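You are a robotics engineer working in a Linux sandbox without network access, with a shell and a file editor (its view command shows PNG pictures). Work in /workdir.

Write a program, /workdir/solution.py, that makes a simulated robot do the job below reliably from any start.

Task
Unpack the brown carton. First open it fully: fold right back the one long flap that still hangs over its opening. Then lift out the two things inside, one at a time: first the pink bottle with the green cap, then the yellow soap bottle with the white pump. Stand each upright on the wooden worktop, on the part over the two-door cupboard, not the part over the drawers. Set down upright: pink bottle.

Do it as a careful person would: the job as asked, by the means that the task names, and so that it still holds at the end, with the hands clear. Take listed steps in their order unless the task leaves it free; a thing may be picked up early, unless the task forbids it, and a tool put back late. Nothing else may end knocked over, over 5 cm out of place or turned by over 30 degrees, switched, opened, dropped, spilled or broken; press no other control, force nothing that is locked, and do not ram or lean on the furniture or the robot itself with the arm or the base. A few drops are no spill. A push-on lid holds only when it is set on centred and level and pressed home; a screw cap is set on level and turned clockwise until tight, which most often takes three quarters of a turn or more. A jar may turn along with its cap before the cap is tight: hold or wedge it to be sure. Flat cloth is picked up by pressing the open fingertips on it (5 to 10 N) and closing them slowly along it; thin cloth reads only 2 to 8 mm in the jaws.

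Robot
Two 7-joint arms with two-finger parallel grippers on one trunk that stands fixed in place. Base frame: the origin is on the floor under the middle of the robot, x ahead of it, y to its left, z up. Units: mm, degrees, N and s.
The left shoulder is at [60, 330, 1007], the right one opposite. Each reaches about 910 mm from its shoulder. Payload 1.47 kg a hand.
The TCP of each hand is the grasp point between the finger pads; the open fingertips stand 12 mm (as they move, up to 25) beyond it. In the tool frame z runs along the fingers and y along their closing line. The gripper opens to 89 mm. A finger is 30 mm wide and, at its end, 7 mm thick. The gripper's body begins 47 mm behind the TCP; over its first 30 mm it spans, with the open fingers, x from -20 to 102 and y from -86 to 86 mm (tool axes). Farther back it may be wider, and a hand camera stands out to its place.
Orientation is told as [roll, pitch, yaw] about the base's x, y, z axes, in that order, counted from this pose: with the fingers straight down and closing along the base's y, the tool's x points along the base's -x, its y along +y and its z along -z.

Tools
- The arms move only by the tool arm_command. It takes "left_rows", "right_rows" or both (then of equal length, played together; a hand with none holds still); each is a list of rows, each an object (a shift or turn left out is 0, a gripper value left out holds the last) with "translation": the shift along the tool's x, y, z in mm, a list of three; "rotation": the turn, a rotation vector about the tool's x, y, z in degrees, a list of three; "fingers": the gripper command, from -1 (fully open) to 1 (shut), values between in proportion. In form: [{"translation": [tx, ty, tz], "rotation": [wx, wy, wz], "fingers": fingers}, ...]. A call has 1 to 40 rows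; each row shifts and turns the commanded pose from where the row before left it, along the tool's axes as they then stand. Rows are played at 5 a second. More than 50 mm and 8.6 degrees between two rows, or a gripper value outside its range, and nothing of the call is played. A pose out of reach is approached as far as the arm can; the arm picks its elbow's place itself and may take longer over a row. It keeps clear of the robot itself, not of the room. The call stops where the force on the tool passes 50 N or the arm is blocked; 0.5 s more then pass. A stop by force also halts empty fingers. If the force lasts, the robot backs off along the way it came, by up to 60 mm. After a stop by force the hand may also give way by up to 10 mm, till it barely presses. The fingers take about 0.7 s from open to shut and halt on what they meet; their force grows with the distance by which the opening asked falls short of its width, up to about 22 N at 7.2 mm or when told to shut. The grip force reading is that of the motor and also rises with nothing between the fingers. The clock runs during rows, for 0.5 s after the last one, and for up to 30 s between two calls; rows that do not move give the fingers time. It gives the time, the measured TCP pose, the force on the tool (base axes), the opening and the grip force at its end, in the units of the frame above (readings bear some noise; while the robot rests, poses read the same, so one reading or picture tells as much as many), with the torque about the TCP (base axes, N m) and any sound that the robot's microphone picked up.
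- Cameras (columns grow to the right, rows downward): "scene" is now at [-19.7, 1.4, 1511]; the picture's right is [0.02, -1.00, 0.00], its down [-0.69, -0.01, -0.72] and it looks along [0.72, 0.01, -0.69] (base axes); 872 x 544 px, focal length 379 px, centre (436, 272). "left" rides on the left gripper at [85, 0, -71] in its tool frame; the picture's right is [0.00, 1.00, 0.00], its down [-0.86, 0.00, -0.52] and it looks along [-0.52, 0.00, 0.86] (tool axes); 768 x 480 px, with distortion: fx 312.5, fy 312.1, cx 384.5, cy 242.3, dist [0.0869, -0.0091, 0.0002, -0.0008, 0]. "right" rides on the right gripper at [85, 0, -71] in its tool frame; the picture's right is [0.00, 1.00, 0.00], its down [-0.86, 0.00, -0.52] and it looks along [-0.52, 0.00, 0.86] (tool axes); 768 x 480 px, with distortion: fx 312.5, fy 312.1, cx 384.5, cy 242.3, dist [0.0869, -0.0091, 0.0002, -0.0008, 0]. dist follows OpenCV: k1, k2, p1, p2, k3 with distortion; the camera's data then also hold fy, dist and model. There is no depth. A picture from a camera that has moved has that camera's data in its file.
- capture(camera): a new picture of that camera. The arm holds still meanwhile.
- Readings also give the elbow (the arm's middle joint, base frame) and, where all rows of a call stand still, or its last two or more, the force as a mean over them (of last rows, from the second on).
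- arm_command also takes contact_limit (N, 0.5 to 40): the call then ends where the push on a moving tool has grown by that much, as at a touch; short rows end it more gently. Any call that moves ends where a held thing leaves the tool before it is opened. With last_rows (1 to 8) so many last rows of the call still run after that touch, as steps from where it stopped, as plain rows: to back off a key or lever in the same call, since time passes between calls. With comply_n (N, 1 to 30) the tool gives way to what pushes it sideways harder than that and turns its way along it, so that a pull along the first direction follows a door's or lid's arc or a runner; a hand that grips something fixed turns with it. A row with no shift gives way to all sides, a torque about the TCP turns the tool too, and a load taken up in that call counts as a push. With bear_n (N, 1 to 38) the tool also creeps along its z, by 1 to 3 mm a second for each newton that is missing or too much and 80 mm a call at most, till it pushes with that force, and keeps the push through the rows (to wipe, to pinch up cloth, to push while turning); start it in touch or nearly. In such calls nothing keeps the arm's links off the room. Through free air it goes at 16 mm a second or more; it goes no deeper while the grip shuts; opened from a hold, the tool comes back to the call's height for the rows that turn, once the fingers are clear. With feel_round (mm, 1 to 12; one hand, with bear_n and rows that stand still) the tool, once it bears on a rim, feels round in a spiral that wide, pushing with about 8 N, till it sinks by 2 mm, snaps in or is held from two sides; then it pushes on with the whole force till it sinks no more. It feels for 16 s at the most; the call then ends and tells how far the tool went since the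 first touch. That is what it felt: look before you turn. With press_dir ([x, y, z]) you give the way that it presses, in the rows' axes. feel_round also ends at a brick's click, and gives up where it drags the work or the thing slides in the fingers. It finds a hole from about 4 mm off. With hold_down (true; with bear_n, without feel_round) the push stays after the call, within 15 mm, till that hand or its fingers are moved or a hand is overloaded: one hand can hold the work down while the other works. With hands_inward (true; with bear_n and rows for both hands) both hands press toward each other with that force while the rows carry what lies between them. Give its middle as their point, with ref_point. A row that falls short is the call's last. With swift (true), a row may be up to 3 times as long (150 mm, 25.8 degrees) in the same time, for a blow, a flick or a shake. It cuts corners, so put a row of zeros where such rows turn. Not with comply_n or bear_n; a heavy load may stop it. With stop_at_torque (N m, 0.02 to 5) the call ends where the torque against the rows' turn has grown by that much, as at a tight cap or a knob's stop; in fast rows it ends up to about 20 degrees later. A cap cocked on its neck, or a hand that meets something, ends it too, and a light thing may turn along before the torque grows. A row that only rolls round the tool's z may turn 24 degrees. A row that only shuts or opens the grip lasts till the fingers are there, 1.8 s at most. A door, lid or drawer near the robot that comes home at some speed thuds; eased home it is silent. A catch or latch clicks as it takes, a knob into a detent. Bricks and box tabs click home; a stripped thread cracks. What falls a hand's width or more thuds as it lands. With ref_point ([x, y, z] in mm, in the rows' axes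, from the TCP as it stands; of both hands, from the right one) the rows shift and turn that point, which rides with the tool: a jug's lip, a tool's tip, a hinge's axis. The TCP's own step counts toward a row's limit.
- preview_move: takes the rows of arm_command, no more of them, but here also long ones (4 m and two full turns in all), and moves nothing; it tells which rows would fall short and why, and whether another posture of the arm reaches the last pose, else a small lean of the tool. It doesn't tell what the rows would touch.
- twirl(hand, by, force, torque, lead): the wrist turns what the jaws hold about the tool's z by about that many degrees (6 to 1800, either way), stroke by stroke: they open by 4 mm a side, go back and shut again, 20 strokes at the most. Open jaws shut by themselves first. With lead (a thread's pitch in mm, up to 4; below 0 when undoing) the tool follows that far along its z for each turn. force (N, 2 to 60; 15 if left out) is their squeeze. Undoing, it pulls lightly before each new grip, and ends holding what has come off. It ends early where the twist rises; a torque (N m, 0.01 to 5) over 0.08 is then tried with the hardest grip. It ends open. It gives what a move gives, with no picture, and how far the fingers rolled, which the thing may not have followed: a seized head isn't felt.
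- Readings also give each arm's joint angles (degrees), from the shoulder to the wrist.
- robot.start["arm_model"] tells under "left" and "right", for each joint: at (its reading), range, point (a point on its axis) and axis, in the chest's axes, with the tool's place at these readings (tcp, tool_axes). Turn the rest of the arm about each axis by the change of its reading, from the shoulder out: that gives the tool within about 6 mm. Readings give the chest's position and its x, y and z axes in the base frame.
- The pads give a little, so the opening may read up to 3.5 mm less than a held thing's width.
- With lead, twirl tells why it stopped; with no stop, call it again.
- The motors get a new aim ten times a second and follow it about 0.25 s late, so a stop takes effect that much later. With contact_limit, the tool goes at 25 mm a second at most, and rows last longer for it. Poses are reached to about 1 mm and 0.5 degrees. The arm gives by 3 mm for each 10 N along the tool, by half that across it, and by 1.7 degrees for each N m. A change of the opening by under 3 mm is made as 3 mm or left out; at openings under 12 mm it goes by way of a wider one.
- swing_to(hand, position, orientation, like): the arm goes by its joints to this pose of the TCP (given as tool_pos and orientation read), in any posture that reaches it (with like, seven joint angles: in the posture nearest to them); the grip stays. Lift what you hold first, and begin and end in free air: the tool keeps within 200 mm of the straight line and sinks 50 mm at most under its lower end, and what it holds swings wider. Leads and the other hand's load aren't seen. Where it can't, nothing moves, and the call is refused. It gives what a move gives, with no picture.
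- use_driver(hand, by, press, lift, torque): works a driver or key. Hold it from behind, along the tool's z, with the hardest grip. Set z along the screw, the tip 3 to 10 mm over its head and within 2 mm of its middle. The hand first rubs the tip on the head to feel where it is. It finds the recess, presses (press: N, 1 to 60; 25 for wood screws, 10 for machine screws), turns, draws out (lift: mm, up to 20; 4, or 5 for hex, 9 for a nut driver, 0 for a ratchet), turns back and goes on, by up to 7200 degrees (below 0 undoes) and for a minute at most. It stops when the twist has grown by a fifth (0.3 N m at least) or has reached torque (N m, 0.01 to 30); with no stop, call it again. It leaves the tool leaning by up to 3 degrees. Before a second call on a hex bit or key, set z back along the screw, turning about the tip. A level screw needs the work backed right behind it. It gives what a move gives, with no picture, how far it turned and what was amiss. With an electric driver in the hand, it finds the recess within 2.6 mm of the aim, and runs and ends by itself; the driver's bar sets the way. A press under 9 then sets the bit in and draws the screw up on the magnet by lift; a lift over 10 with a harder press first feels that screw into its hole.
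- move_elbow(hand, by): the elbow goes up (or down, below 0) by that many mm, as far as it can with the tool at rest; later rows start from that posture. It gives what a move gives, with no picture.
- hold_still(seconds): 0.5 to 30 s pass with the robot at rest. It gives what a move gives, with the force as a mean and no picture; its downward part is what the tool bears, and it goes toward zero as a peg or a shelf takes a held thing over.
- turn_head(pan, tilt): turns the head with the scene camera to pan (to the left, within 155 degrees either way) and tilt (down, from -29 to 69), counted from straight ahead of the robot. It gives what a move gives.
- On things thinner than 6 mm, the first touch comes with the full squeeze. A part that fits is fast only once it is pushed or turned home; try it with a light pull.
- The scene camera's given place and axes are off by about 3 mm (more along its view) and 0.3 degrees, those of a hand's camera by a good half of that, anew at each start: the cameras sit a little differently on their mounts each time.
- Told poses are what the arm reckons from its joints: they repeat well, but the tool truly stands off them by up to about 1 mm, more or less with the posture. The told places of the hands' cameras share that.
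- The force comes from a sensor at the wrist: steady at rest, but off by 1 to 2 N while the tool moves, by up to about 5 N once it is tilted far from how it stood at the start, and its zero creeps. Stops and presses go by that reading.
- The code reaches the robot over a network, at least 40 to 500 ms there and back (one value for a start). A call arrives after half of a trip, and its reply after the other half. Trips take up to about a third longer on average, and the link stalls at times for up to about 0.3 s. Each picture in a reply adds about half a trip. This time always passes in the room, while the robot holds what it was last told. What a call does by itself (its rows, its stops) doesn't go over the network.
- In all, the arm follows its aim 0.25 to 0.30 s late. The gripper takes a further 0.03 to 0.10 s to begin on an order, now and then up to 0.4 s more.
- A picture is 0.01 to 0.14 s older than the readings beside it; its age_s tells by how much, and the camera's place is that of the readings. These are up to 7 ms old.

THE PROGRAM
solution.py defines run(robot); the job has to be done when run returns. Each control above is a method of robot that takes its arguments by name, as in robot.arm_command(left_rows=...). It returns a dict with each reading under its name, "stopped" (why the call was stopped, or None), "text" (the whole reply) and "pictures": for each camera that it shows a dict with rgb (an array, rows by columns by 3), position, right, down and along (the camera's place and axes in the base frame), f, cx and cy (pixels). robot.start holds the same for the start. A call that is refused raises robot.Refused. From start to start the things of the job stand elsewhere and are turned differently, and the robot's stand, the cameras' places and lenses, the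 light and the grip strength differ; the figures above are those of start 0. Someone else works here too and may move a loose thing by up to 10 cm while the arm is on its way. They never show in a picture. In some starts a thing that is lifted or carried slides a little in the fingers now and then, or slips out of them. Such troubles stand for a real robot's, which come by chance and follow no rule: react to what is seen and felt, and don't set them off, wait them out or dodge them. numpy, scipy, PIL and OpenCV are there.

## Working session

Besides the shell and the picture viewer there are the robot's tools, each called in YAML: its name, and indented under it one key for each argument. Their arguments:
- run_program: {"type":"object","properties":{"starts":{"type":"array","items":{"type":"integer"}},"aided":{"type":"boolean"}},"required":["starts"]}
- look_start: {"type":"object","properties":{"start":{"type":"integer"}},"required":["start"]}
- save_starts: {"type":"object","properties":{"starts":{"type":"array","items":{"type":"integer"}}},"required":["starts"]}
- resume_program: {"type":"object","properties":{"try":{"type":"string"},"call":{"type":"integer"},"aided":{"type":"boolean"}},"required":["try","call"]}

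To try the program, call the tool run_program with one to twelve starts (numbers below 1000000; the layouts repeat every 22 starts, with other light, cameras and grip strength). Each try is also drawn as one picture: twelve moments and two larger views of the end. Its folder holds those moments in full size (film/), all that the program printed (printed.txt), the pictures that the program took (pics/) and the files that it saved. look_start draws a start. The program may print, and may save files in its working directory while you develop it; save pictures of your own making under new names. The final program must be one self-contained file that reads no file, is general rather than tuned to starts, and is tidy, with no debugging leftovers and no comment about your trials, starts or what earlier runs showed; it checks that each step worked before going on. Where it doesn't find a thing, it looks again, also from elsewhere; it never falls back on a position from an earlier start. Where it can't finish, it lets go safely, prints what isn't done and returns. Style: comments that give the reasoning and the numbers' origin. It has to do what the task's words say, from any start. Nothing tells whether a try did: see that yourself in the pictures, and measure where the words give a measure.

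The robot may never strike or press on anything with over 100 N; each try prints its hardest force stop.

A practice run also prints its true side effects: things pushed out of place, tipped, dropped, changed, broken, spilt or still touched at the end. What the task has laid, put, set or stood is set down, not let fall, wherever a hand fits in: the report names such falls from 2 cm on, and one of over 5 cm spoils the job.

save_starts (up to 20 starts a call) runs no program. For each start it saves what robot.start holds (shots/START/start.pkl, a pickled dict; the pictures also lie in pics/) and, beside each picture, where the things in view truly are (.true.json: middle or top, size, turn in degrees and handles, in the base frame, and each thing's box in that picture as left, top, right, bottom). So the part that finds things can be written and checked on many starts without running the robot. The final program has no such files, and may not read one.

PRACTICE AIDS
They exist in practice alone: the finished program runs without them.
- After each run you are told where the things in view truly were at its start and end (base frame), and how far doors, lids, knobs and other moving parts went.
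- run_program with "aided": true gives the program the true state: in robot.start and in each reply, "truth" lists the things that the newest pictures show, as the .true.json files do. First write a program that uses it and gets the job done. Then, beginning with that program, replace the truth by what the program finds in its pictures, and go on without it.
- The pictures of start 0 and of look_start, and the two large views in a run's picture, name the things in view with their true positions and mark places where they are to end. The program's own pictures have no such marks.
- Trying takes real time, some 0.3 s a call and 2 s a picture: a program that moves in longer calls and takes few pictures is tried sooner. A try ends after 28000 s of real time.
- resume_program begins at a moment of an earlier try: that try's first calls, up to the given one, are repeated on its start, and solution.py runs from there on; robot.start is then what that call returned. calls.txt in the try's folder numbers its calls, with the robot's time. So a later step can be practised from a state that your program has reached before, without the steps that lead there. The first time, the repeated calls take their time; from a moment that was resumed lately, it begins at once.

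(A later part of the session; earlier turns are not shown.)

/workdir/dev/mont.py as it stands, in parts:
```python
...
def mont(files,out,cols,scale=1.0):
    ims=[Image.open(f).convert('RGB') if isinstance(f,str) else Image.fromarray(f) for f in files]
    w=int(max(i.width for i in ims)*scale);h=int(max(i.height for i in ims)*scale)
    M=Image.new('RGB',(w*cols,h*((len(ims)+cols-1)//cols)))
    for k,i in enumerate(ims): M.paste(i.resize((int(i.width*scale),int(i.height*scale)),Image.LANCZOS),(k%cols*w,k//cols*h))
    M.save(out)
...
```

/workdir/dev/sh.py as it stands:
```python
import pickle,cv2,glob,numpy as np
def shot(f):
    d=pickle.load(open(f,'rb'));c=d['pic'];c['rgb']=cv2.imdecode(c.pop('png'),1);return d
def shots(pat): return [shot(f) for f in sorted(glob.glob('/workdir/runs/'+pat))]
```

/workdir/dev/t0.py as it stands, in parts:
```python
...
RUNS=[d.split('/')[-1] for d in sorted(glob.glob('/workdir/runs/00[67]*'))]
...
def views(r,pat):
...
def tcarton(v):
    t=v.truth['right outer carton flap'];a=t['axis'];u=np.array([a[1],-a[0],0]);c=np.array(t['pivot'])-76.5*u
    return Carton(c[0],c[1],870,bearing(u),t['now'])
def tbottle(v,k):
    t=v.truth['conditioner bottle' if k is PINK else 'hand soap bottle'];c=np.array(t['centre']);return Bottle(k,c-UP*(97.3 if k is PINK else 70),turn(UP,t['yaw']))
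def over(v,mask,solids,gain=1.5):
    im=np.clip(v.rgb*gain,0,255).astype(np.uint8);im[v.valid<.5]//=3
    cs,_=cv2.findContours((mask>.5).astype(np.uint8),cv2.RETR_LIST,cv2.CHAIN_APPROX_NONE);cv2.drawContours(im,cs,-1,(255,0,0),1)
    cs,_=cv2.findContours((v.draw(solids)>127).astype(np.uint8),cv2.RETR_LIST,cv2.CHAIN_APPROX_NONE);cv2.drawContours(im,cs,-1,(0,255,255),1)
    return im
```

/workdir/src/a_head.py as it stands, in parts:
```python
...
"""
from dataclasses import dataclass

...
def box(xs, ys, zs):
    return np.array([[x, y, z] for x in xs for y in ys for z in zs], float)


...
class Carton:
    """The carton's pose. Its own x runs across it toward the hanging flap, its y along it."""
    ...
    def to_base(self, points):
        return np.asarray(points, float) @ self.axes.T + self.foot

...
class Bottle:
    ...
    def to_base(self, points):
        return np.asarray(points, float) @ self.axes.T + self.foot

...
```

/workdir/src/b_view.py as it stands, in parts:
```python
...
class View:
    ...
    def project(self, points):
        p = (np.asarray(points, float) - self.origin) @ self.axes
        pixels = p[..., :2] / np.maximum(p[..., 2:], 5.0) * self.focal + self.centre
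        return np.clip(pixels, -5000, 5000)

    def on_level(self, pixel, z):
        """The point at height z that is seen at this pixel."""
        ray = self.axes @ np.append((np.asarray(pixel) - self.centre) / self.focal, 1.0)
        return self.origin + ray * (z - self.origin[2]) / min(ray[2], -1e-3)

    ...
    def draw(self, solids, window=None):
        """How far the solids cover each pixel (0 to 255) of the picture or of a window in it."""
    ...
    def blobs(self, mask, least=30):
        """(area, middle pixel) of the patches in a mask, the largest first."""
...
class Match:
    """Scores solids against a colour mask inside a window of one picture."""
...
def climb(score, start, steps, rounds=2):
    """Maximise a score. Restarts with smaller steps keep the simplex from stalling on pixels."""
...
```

View /workdir/viz/a.png

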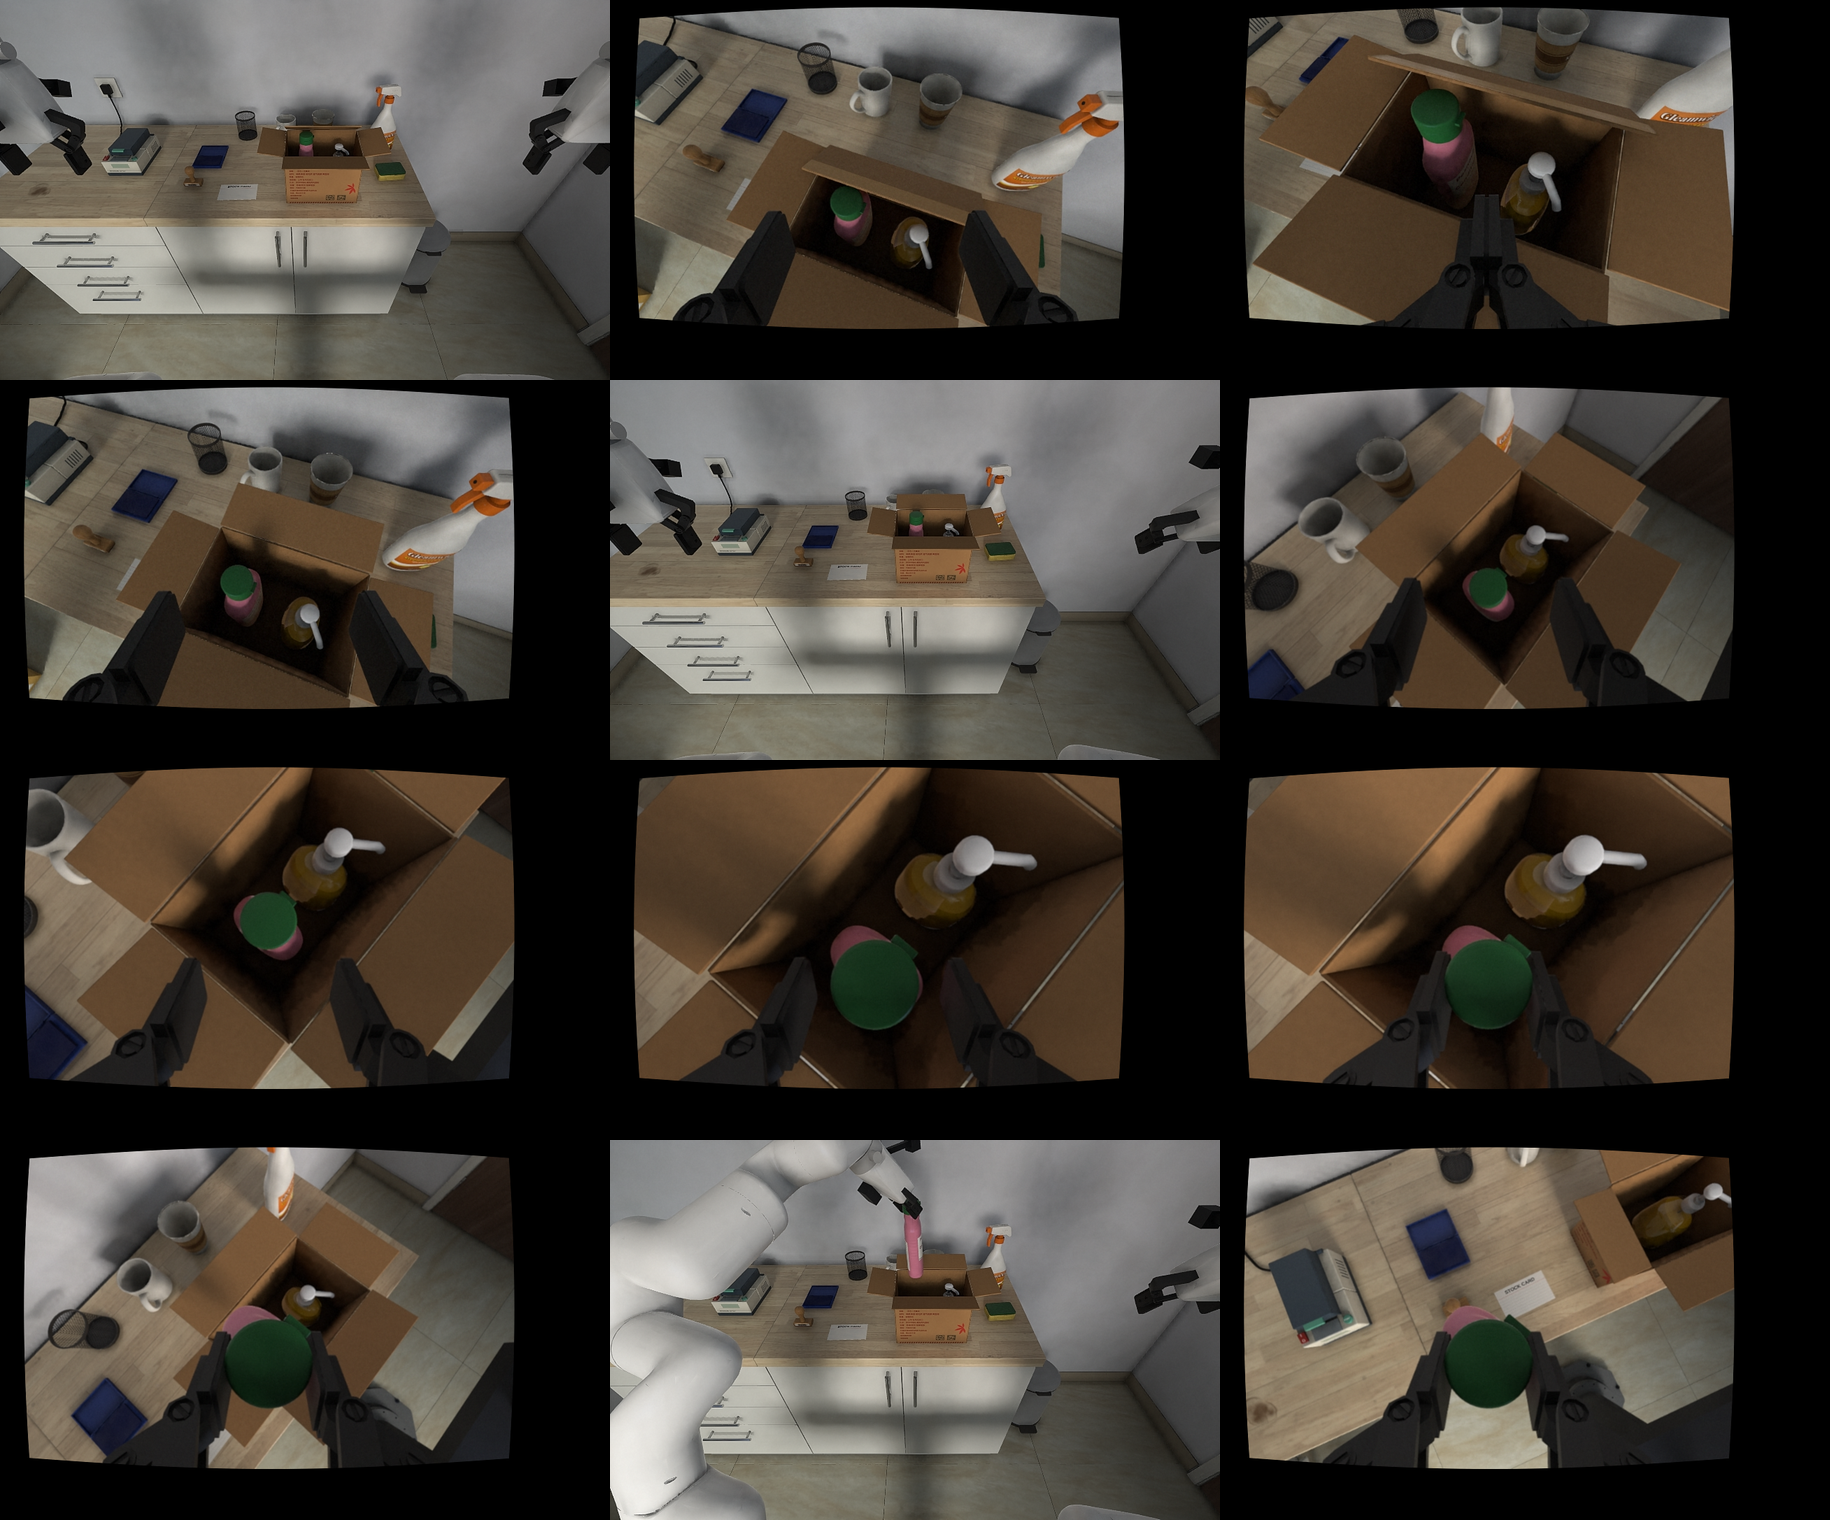

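```bash
cd /workdir; cat > src/c_find.py <<'E'
# ---------------------------------------------------------------------------------------------
# Finding the carton and the bottles
# ---------------------------------------------------------------------------------------------

def carton_quality(view, carton):
    """How well the carton's outline fits, from 0 to 1. Its dark opening isn't counted."""
    opening = carton.to_base(box((-carton.HALF_X, carton.HALF_X), (-carton.HALF_Y, carton.HALF_Y),
                                 [carton.RIM]))
    mask = np.maximum(view.mask("board"), view.draw([opening]) / np.float32(255))
    return Match(view, mask, carton.solids(), 10).quality(carton.solids())


def fit_carton(views, guess, steps):
    """Refine a carton. steps maps the fields that may change to the size of their likely error."""
    matches = [Match(view, view.mask("board"), guess.solids(), 70) for view in views]

    def changed(values):
        return replace(guess, **dict(zip(steps, values)))

    def score(values):
        solids = changed(values).solids()
        return sum(match.score(solids) for match in matches)

    return changed(climb(score, [getattr(guess, k) for k in steps], list(steps.values()), 3))


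def find_carton(view, like):
    """The carton in one picture, with height and flap like the given one's; None if not seen."""
    best, best_quality = None, 0.75
    for _, pixel in view.blobs(view.mask("board"), least=800)[:3]:
        x, y, _ = view.on_level(pixel, like.z + 0.7 * like.RIM)
        if not 300 < x < 1200 or abs(y) > 800:
            continue
        for yaw in (0, -25, 25):
            carton = fit_carton([view], replace(like, x=x, y=y, yaw=yaw), dict(x=30, y=30, yaw=10))
            quality = carton_quality(view, carton)
            if quality > best_quality:
                best, best_quality = carton, quality
            if best_quality > 0.9:
                return best
    return best
E
sed -i 's/from dataclasses import dataclass/from dataclasses import dataclass, replace/' src/a_head.py
cat > /tmp/t1.py <<'E'
exec(open('/workdir/dev/t0.py').read())
import time
def d(c,t): return np.array([c.x-t.x,c.y-t.y,c.z-t.z,c.yaw-t.yaw,c.flap-t.flap])
for r in RUNS:
    s=views(r,'00_*')[0];h=views(r,'01_*')[0];t=tcarton(s)
    t0=time.time();c=find_carton(s,Carton(0,0,870,0,35));t1=time.time()
    c2=fit_carton([h],c,dict(x=8,y=8,z=6,yaw=3));t2=time.time()
    c3=fit_carton([h,s],c,dict(x=8,y=8,z=6,yaw=3,flap=10))
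    h2=views(r,'03_*')[0];s2=views(r,'04_*')[0]
    c4=fit_carton([h2],replace(c2,flap=170),dict(x=4,y=4,z=4,yaw=2))
    c5=fit_carton([h2,s2],c4,dict(flap=10))
    print(r,d(c,t),round(carton_quality(s,c),2),'|',d(c2,t),round(carton_quality(h,c2),2),'|',d(c3,t),'|',d(c4,tcarton(s2)),round(carton_quality(h2,c4),2),round(c5.flap),round(t1-t0,1),round(t2-t1,1))
E
python /tmp/t1.py
```

```text
006_start11 [ 7.2 -8.3  0.  -0.3  0. ] 0.95 | [ 2.9 -1.6 -4.2 -0.3  0. ] 0.99 | [ 0.  -6.5  3.1  0.1  3.2] | [ 1.8 -1.6 -3.8 -0.2  0. ] 0.99 166 0.0 0.1
006_start18 [-1.6  4.3  0.   0.1  0. ] 0.94 | [ 1.9  1.6 -3.4 -0.1  0. ] 0.99 | [ 2.9  2.7 -4.4 -0.4 -1.1] | [ 1.1  1.6 -3.2 -0.   0. ] 0.99 173 0.0 0.1
006_start21 [ 3.8 -0.9  0.  -0.4  0. ] 0.94 | [ 1.6  0.8 -0.9 -0.   0. ] 0.99 | [ 2.9  0.6 -1.  -0.1 -0.1] | [ 1.4  0.8 -1.1 -0.1  0. ] 0.99 171 0.0 0.1
006_start9 [ 6.8  5.5  0.  -0.1  0. ] 0.95 | [ 2.9 -0.1 -1.9 -0.2  0. ] 0.98 | [ 2.6  3.1  0.9 -0.6 -0.1] | [ 1.7  0.  -1.9  0.2  0. ] 0.98 170 0.0 0.1
007_start1 [ 3.9 -3.2  0.  -0.4  0. ] 0.95 | [ 1.3  1.2 -1.8  0.2  0. ] 0.99 | [ 1.6 -0.1 -0.5  0.4  0.2] | [ 0.1  1.3 -1.3  0.3  0. ] 0.99 171 0.0 0.1
007_start10 [ 4.3  4.6  0.  -0.6  0. ] 0.93 | [ 1.2 -2.7 -1.7 -0.2  0. ] 0.99 | [ 2.7  3.3 -3.4 -0.1  2.4] | [-0.1 -1.9 -0.2 -0.1  0. ] 0.99 171 0.0 0.1
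007_start12 [ 6.4 -2.8  0.  -0.7  0. ] 0.94 | [ 3.  -1.6 -2.5 -0.3  0. ] 0.99 | [ 4.  -1.7 -2.1 -0.3  0.4] | [ 2.  -1.4 -2.7 -0.2  0. ] 0.99 170 0.0 0.1
007_start2 [ 8.3 -4.9  0.  -0.1  0. ] 0.95 | [ 2.8 -1.5 -5.  -0.1  0. ] 0.99 | [ 3.3 -3.5 -1.6  0.2  3.9] | [ 1.6 -1.3 -4.7  0.1  0. ] 0.98 165 0.0 0.1
007_start3 [ 7.8 -4.8  0.  -0.5  0. ] 0.96 | [-1.5 -0.  -1.6  0.1  0. ] 0.99 | [-1.5 -2.9  2.8  0.3  2.8] | [-3.2 -0.  -1.5  0.4  0. ] 0.99 168 0.0 0.1
007_start4 [ 2.7 -1.6  0.  -0.2  0. ] 0.95 | [ 0.1  1.4 -3.2  0.2  0. ] 0.99 | [ 0.3  0.  -1.8  0.2  3.7] | [-1.4  1.3 -3.3  0.4  0. ] 0.99 169 0.0 0.1
007_start5 [-1.8 -2.4  0.  -0.3  0. ] 0.93 | [ 2.5  3.3 -3.1 -0.4  0. ] 0.98 | [ 3.4  0.1 -5.1  0.  -7.8] | [ 0.8  3.  -3.1 -0.3  0. ] 0.98 172 0.0 0.1
007_start6 [ 2.2 -1.6  0.  -0.4  0. ] 0.95 | [ 1.6 -0.7 -2.6 -0.2  0. ] 0.99 | [ 1.9 -1.  -2.  -0.3  2.2] | [-0.2 -1.  -1.9 -0.3  0. ] 0.99 169 0.0 0.1
007_start7 [-2.3  0.9  0.  -0.   0. ] 0.94 | [ 3.4  1.  -5.6 -0.   0. ] 0.98 | [ 3.7  1.2 -5.9 -0.1  1.5] | [ 2.5  1.1 -5.4 -0.2  0. ] 0.98 171 0.0 0.1
007_start8 [ 1.3  1.9  0.  -0.   0. ] 0.94 | [ 4.4 -1.1 -4.5 -0.4  0. ] 0.98 | [ 5.   0.1 -4.2 -0.6 -1.3] | [ 3.1 -0.9 -4.6 -0.2  0. ] 0.98 173 0.0 0.1
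```

```bash
cd /workdir; cat > /tmp/t2.py <<'E'
exec(open('/workdir/dev/t0.py').read())
ims=[]
for r in RUNS[:6]:
    for k,pat in((PINK,'*_pre_left'),(SOAP,'*_look_right'),(SOAP,'*_pre_right'),(SOAP,'*_lifted_right')):
        v=views(r,pat)[0];b=tbottle(v,k)
        sol=[b.to_base(s) for s in k.top]
        im=over(v,v.mask(k.top_colour),sol)
        u,w=v.project(b.to_base([0,0,k.height-15])).astype(int)
        im=np.pad(im,((100,100),(100,100),(0,0)))
        ims.append(cv2.resize(im[w:w+200,u:u+200],None,fx=1.6,fy=1.6,interpolation=cv2.INTER_NEAREST))
mont(ims,'/workdir/viz/a.png',4*1+0,1.0) if 0 else mont([ims[j*4+i] for i in range(4) for j in range(6)],'/workdir/viz/a.png',6,1.0)
E
python /tmp/t2.py
```

```text
(no output)
```

View /workdir/viz/a.png

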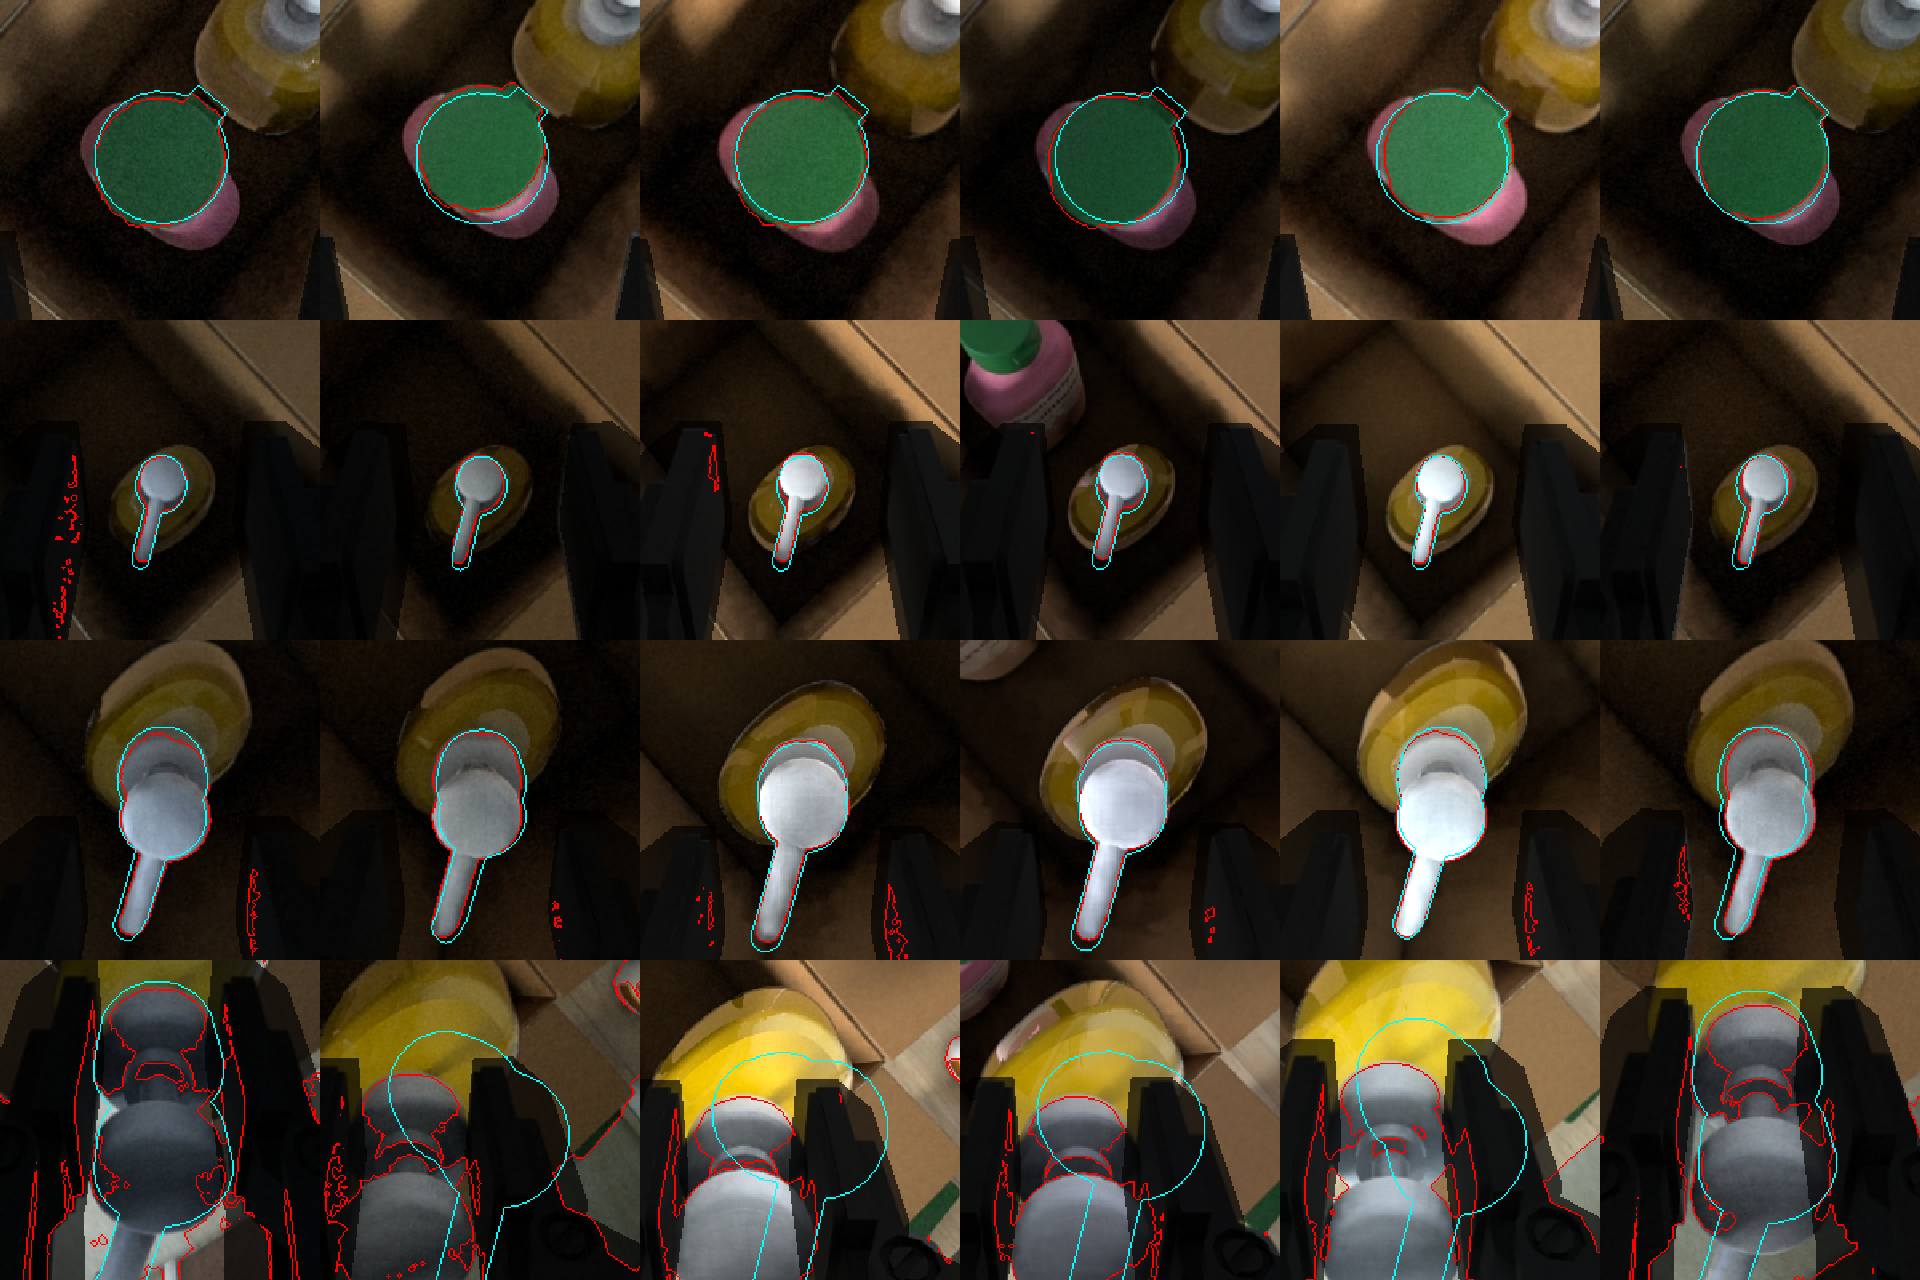

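```bash
cd /workdir; cat > /tmp/t2.py <<'E'
exec(open('/workdir/dev/t0.py').read())
ims=[]
for r in RUNS[:14:2]:
    vs=views(r,'*_low_scene')+views(r,'*_lifted_scene')+views(r,'*_placed_scene')
    for v,k in zip(vs,(PINK,SOAP)*3):
        b=tbottle(v,k)
        sol=[b.to_base(s) for s in k.body]
        im=over(v,v.mask(k.body_colour),sol,1.2)
        u,w=v.project(b.to_base([0,0,k.height/2])).astype(int)
        im=np.pad(im,((80,80),(80,80),(0,0)))
        ims.append(cv2.resize(im[w:w+160,u:u+160],None,fx=1.7,fy=1.7,interpolation=cv2.INTER_NEAREST))
mont([ims[j*6+i] for i in range(6) for j in range(7)],'/workdir/viz/a.png',7,1.0)
E
python /tmp/t2.py; grep -v '^ *\*' runs/007_start3/log.txt | cut -c1-230 | sed -n 10,32p
```

```text
 right t 27.2 p [650.1, -60.5, 1230.0] err [-0.4 -0.5  0. ] o [-0.3, 55.3, -160.3] F [-0.8, 0.2, -0.9] M [0.03, -0.2, -0.04] op 88.9 0.0 q [-5.1, -0.1, 30.1, 101.3, -9.9, 23.9, 12.1] stop None []
 right t 30.4 p [330.4, -400.2, 1251.2] err [ 0.4 -0.2  1.2] o [0.1, 30.1, -179.9] F [-0.6, -0.1, -0.8] M [-0.01, -0.14, -0.01] op 88.9 0.0 q [-10.0, -51.7, -5.4, 119.8, 2.9, 82.5, -14.2] stop None []
 left t 33.9 p [676.2, 29.3, 1199.1] err [-0.2 -0.  -0.9] o [-0.1, 50.1, 130.0] F [-0.1, 0.1, 0.4] M [0.04, 0.04, -0.02] op 69.9 0.1 q [14.8, 12.0, 7.2, 85.4, 31.6, 41.1, -45.0] stop None []
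tilt 35 566.9633658733092
 left t 35.0 p [671.9, 35.8, 1125.4] err [0.3 0.7 1.5] o [0.3, 35.2, 130.3] F [-0.2, 0.2, 0.7] M [0.03, 0.03, -0.01] op 69.9 0.1 q [17.5, 17.2, 4.8, 82.3, 19.0, 50.6, -36.4] stop None []
 left t 38.2 p [693.1, 8.0, 1073.4] err [-0.6 -0.7 -1.4] o [0.0, 34.7, 130.1] F [0.0, 0.1, 0.4] M [0.03, 0.04, -0.01] op 69.9 0.1 q [19.3, 24.0, 5.3, 80.8, 17.7, 44.9, -35.5] stop None []
grip left t 39.8 p [693.5, 8.5, 1073.7] err None o [0.0, 34.8, 129.8] F [0.3, 0.1, 0.5] M [0.01, 0.05, 0.0] op 40.3 24.2 q [19.0, 24.2, 5.5, 80.6, 18.0, 45.2, -36.1] stop None []
 left t 41.1 p [693.7, 8.0, 1089.1] err [ 0.  -0.7 -0.7] o [-0.4, 34.8, 130.0] F [0.1, 0.0, -2.9] M [0.06, 0.08, -0.02] op 40.3 24.3 q [19.5, 23.9, 5.1, 78.6, 16.9, 46.9, -34.5] stop None []
 left t 43.9 p [669.2, 22.8, 1286.9] err [ 0.2  1.4 -0. ] o [-3.8, 42.3, 127.4] F [0.1, 0.1, -2.5] M [0.1, 0.14, -0.02] op 40.3 24.0 q [18.0, 22.1, 5.8, 52.8, 15.3, 66.4, -29.8] stop None []
 left t 47.4 p [624.4, 349.5, 1285.9] err [-0.2 -0.2  1.1] o [-0.2, 35.2, 155.7] F [0.4, -0.1, -3.2] M [0.04, 0.09, 0.0] op 40.3 24.0 q [-2.2, 1.2, -7.1, 75.8, 19.4, 73.4, -34.1] stop None []
 left t 50.1 p [623.8, 349.1, 1088.8] err [-0.8 -0.6 -1. ] o [0.0, 34.8, 155.8] F [0.1, -0.2, -2.8] M [0.06, 0.08, 0.01] op 40.3 23.7 q [-0.6, -4.9, -6.0, 114.5, 25.0, 42.4, -45.4] stop None []
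 left t 53.7 p [624.4, 349.3, 1068.4] err [-0.2 -0.4 13.6] o [-0.1, 35.0, 155.8] F [0.3, 0.0, -2.2] M [0.04, -0.01, 0.03] op 40.3 23.9 q [-0.4, -4.3, -6.0, 117.2, 26.7, 39.2, -47.3] stop stopped in row 14 (left hand): the force on
grip left t 55.3 p [624.7, 349.3, 1068.5] err None o [-0.2, 35.1, 155.7] F [0.0, 0.0, 0.0] M [0.0, 0.02, 0.0] op 88.9 0.0 q [-0.4, -4.3, -6.0, 117.2, 26.7, 39.1, -47.4] stop None []
 left t 57.3 p [582.1, 368.6, 1174.0] err [-0.8  0.5 -0. ] o [-0.2, 35.1, 155.8] F [0.1, -0.1, -0.1] M [0.02, 0.02, 0.01] op 88.9 0.0 q [-2.6, -12.7, -7.6, 108.9, 21.1, 55.6, -42.3] stop None []
 left t 60.3 p [331.5, 401.4, 1250.1] err [1.5 1.4 0.1] o [0.6, 29.8, 180.0] F [0.2, -0.2, -0.2] M [0.03, 0.01, 0.02] op 88.9 0.1 q [-14.9, -50.9, -4.1, 119.6, 6.5, 83.0, -17.6] stop None []
 right t 64.2 p [675.9, -130.5, 1200.1] err [-0.5 -1.2  0.1] o [0.3, 50.0, -130.0] F [-0.6, 0.5, -0.7] M [0.02, -0.12, -0.09] op 42.4 0.1 q [16.7, 6.5, -7.0, 90.5, 41.7, 48.6, -58.3] stop None []
tilt 12 614.6000531386996
 right t 66.0 p [694.2, -108.1, 1083.8] err [-0.1 -0.2  2.3] o [0.0, 12.0, -130.0] F [-0.5, 0.4, 0.2] M [-0.06, -0.08, -0.02] op 42.4 0.0 q [21.6, 37.1, -9.4, 48.9, 12.7, 84.6, -35.5] stop None []
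 right t 70.1 p [702.3, -97.3, 1020.8] err [-0.1  1.1 -2.1] o [-0.2, 12.0, -129.9] F [-0.8, 0.0, -0.6] M [0.01, -0.13, -0.01] op 42.4 0.1 q [23.0, 36.6, -8.8, 60.2, 12.6, 73.9, -36.3] stop None []
grip right t 71.8 p [702.5, -97.6, 1020.8] err None o [-0.2, 12.0, -130.0] F [-0.1, 0.2, -0.3] M [-0.04, -0.11, -0.02] op 30.7 23.9 q [22.9, 36.6, -8.8, 60.1, 12.6, 73.9, -36.3] stop None []
 right t 73.2 p [702.8, -97.6, 1037.9] err [0.4 0.8 0. ] o [-0.2, 12.0, -130.0] F [-0.5, 0.0, -3.6] M [0.01, -0.09, -0.01] op 30.7 23.7 q [22.5, 37.4, -8.7, 56.0, 12.4, 77.2, -35.7] stop None []
 right t 76.0 p [665.0, -110.9, 1238.2] err [-1.3  0.4 -0.4] o [8.4, 24.8, -127.3] F [-0.6, 0.4, -3.7] M [-0.06, -0.04, -0.04] op 30.7 24.2 q [22.1, 23.2, -7.9, 50.3, 11.0, 81.6, -34.6] stop None []
 right t 79.5 p [626.9, -319.7, 1234.6] err [ 0.1 -0.5  0.4] o [1.1, 14.0, -154.1] F [-0.5, 0.5, -3.9] M [-0.05, -0.09, -0.02] op 30.7 24.1 q [8.5, 18.3, -15.0, 52.6, 10.9, 96.8, -28.4] stop None []
```

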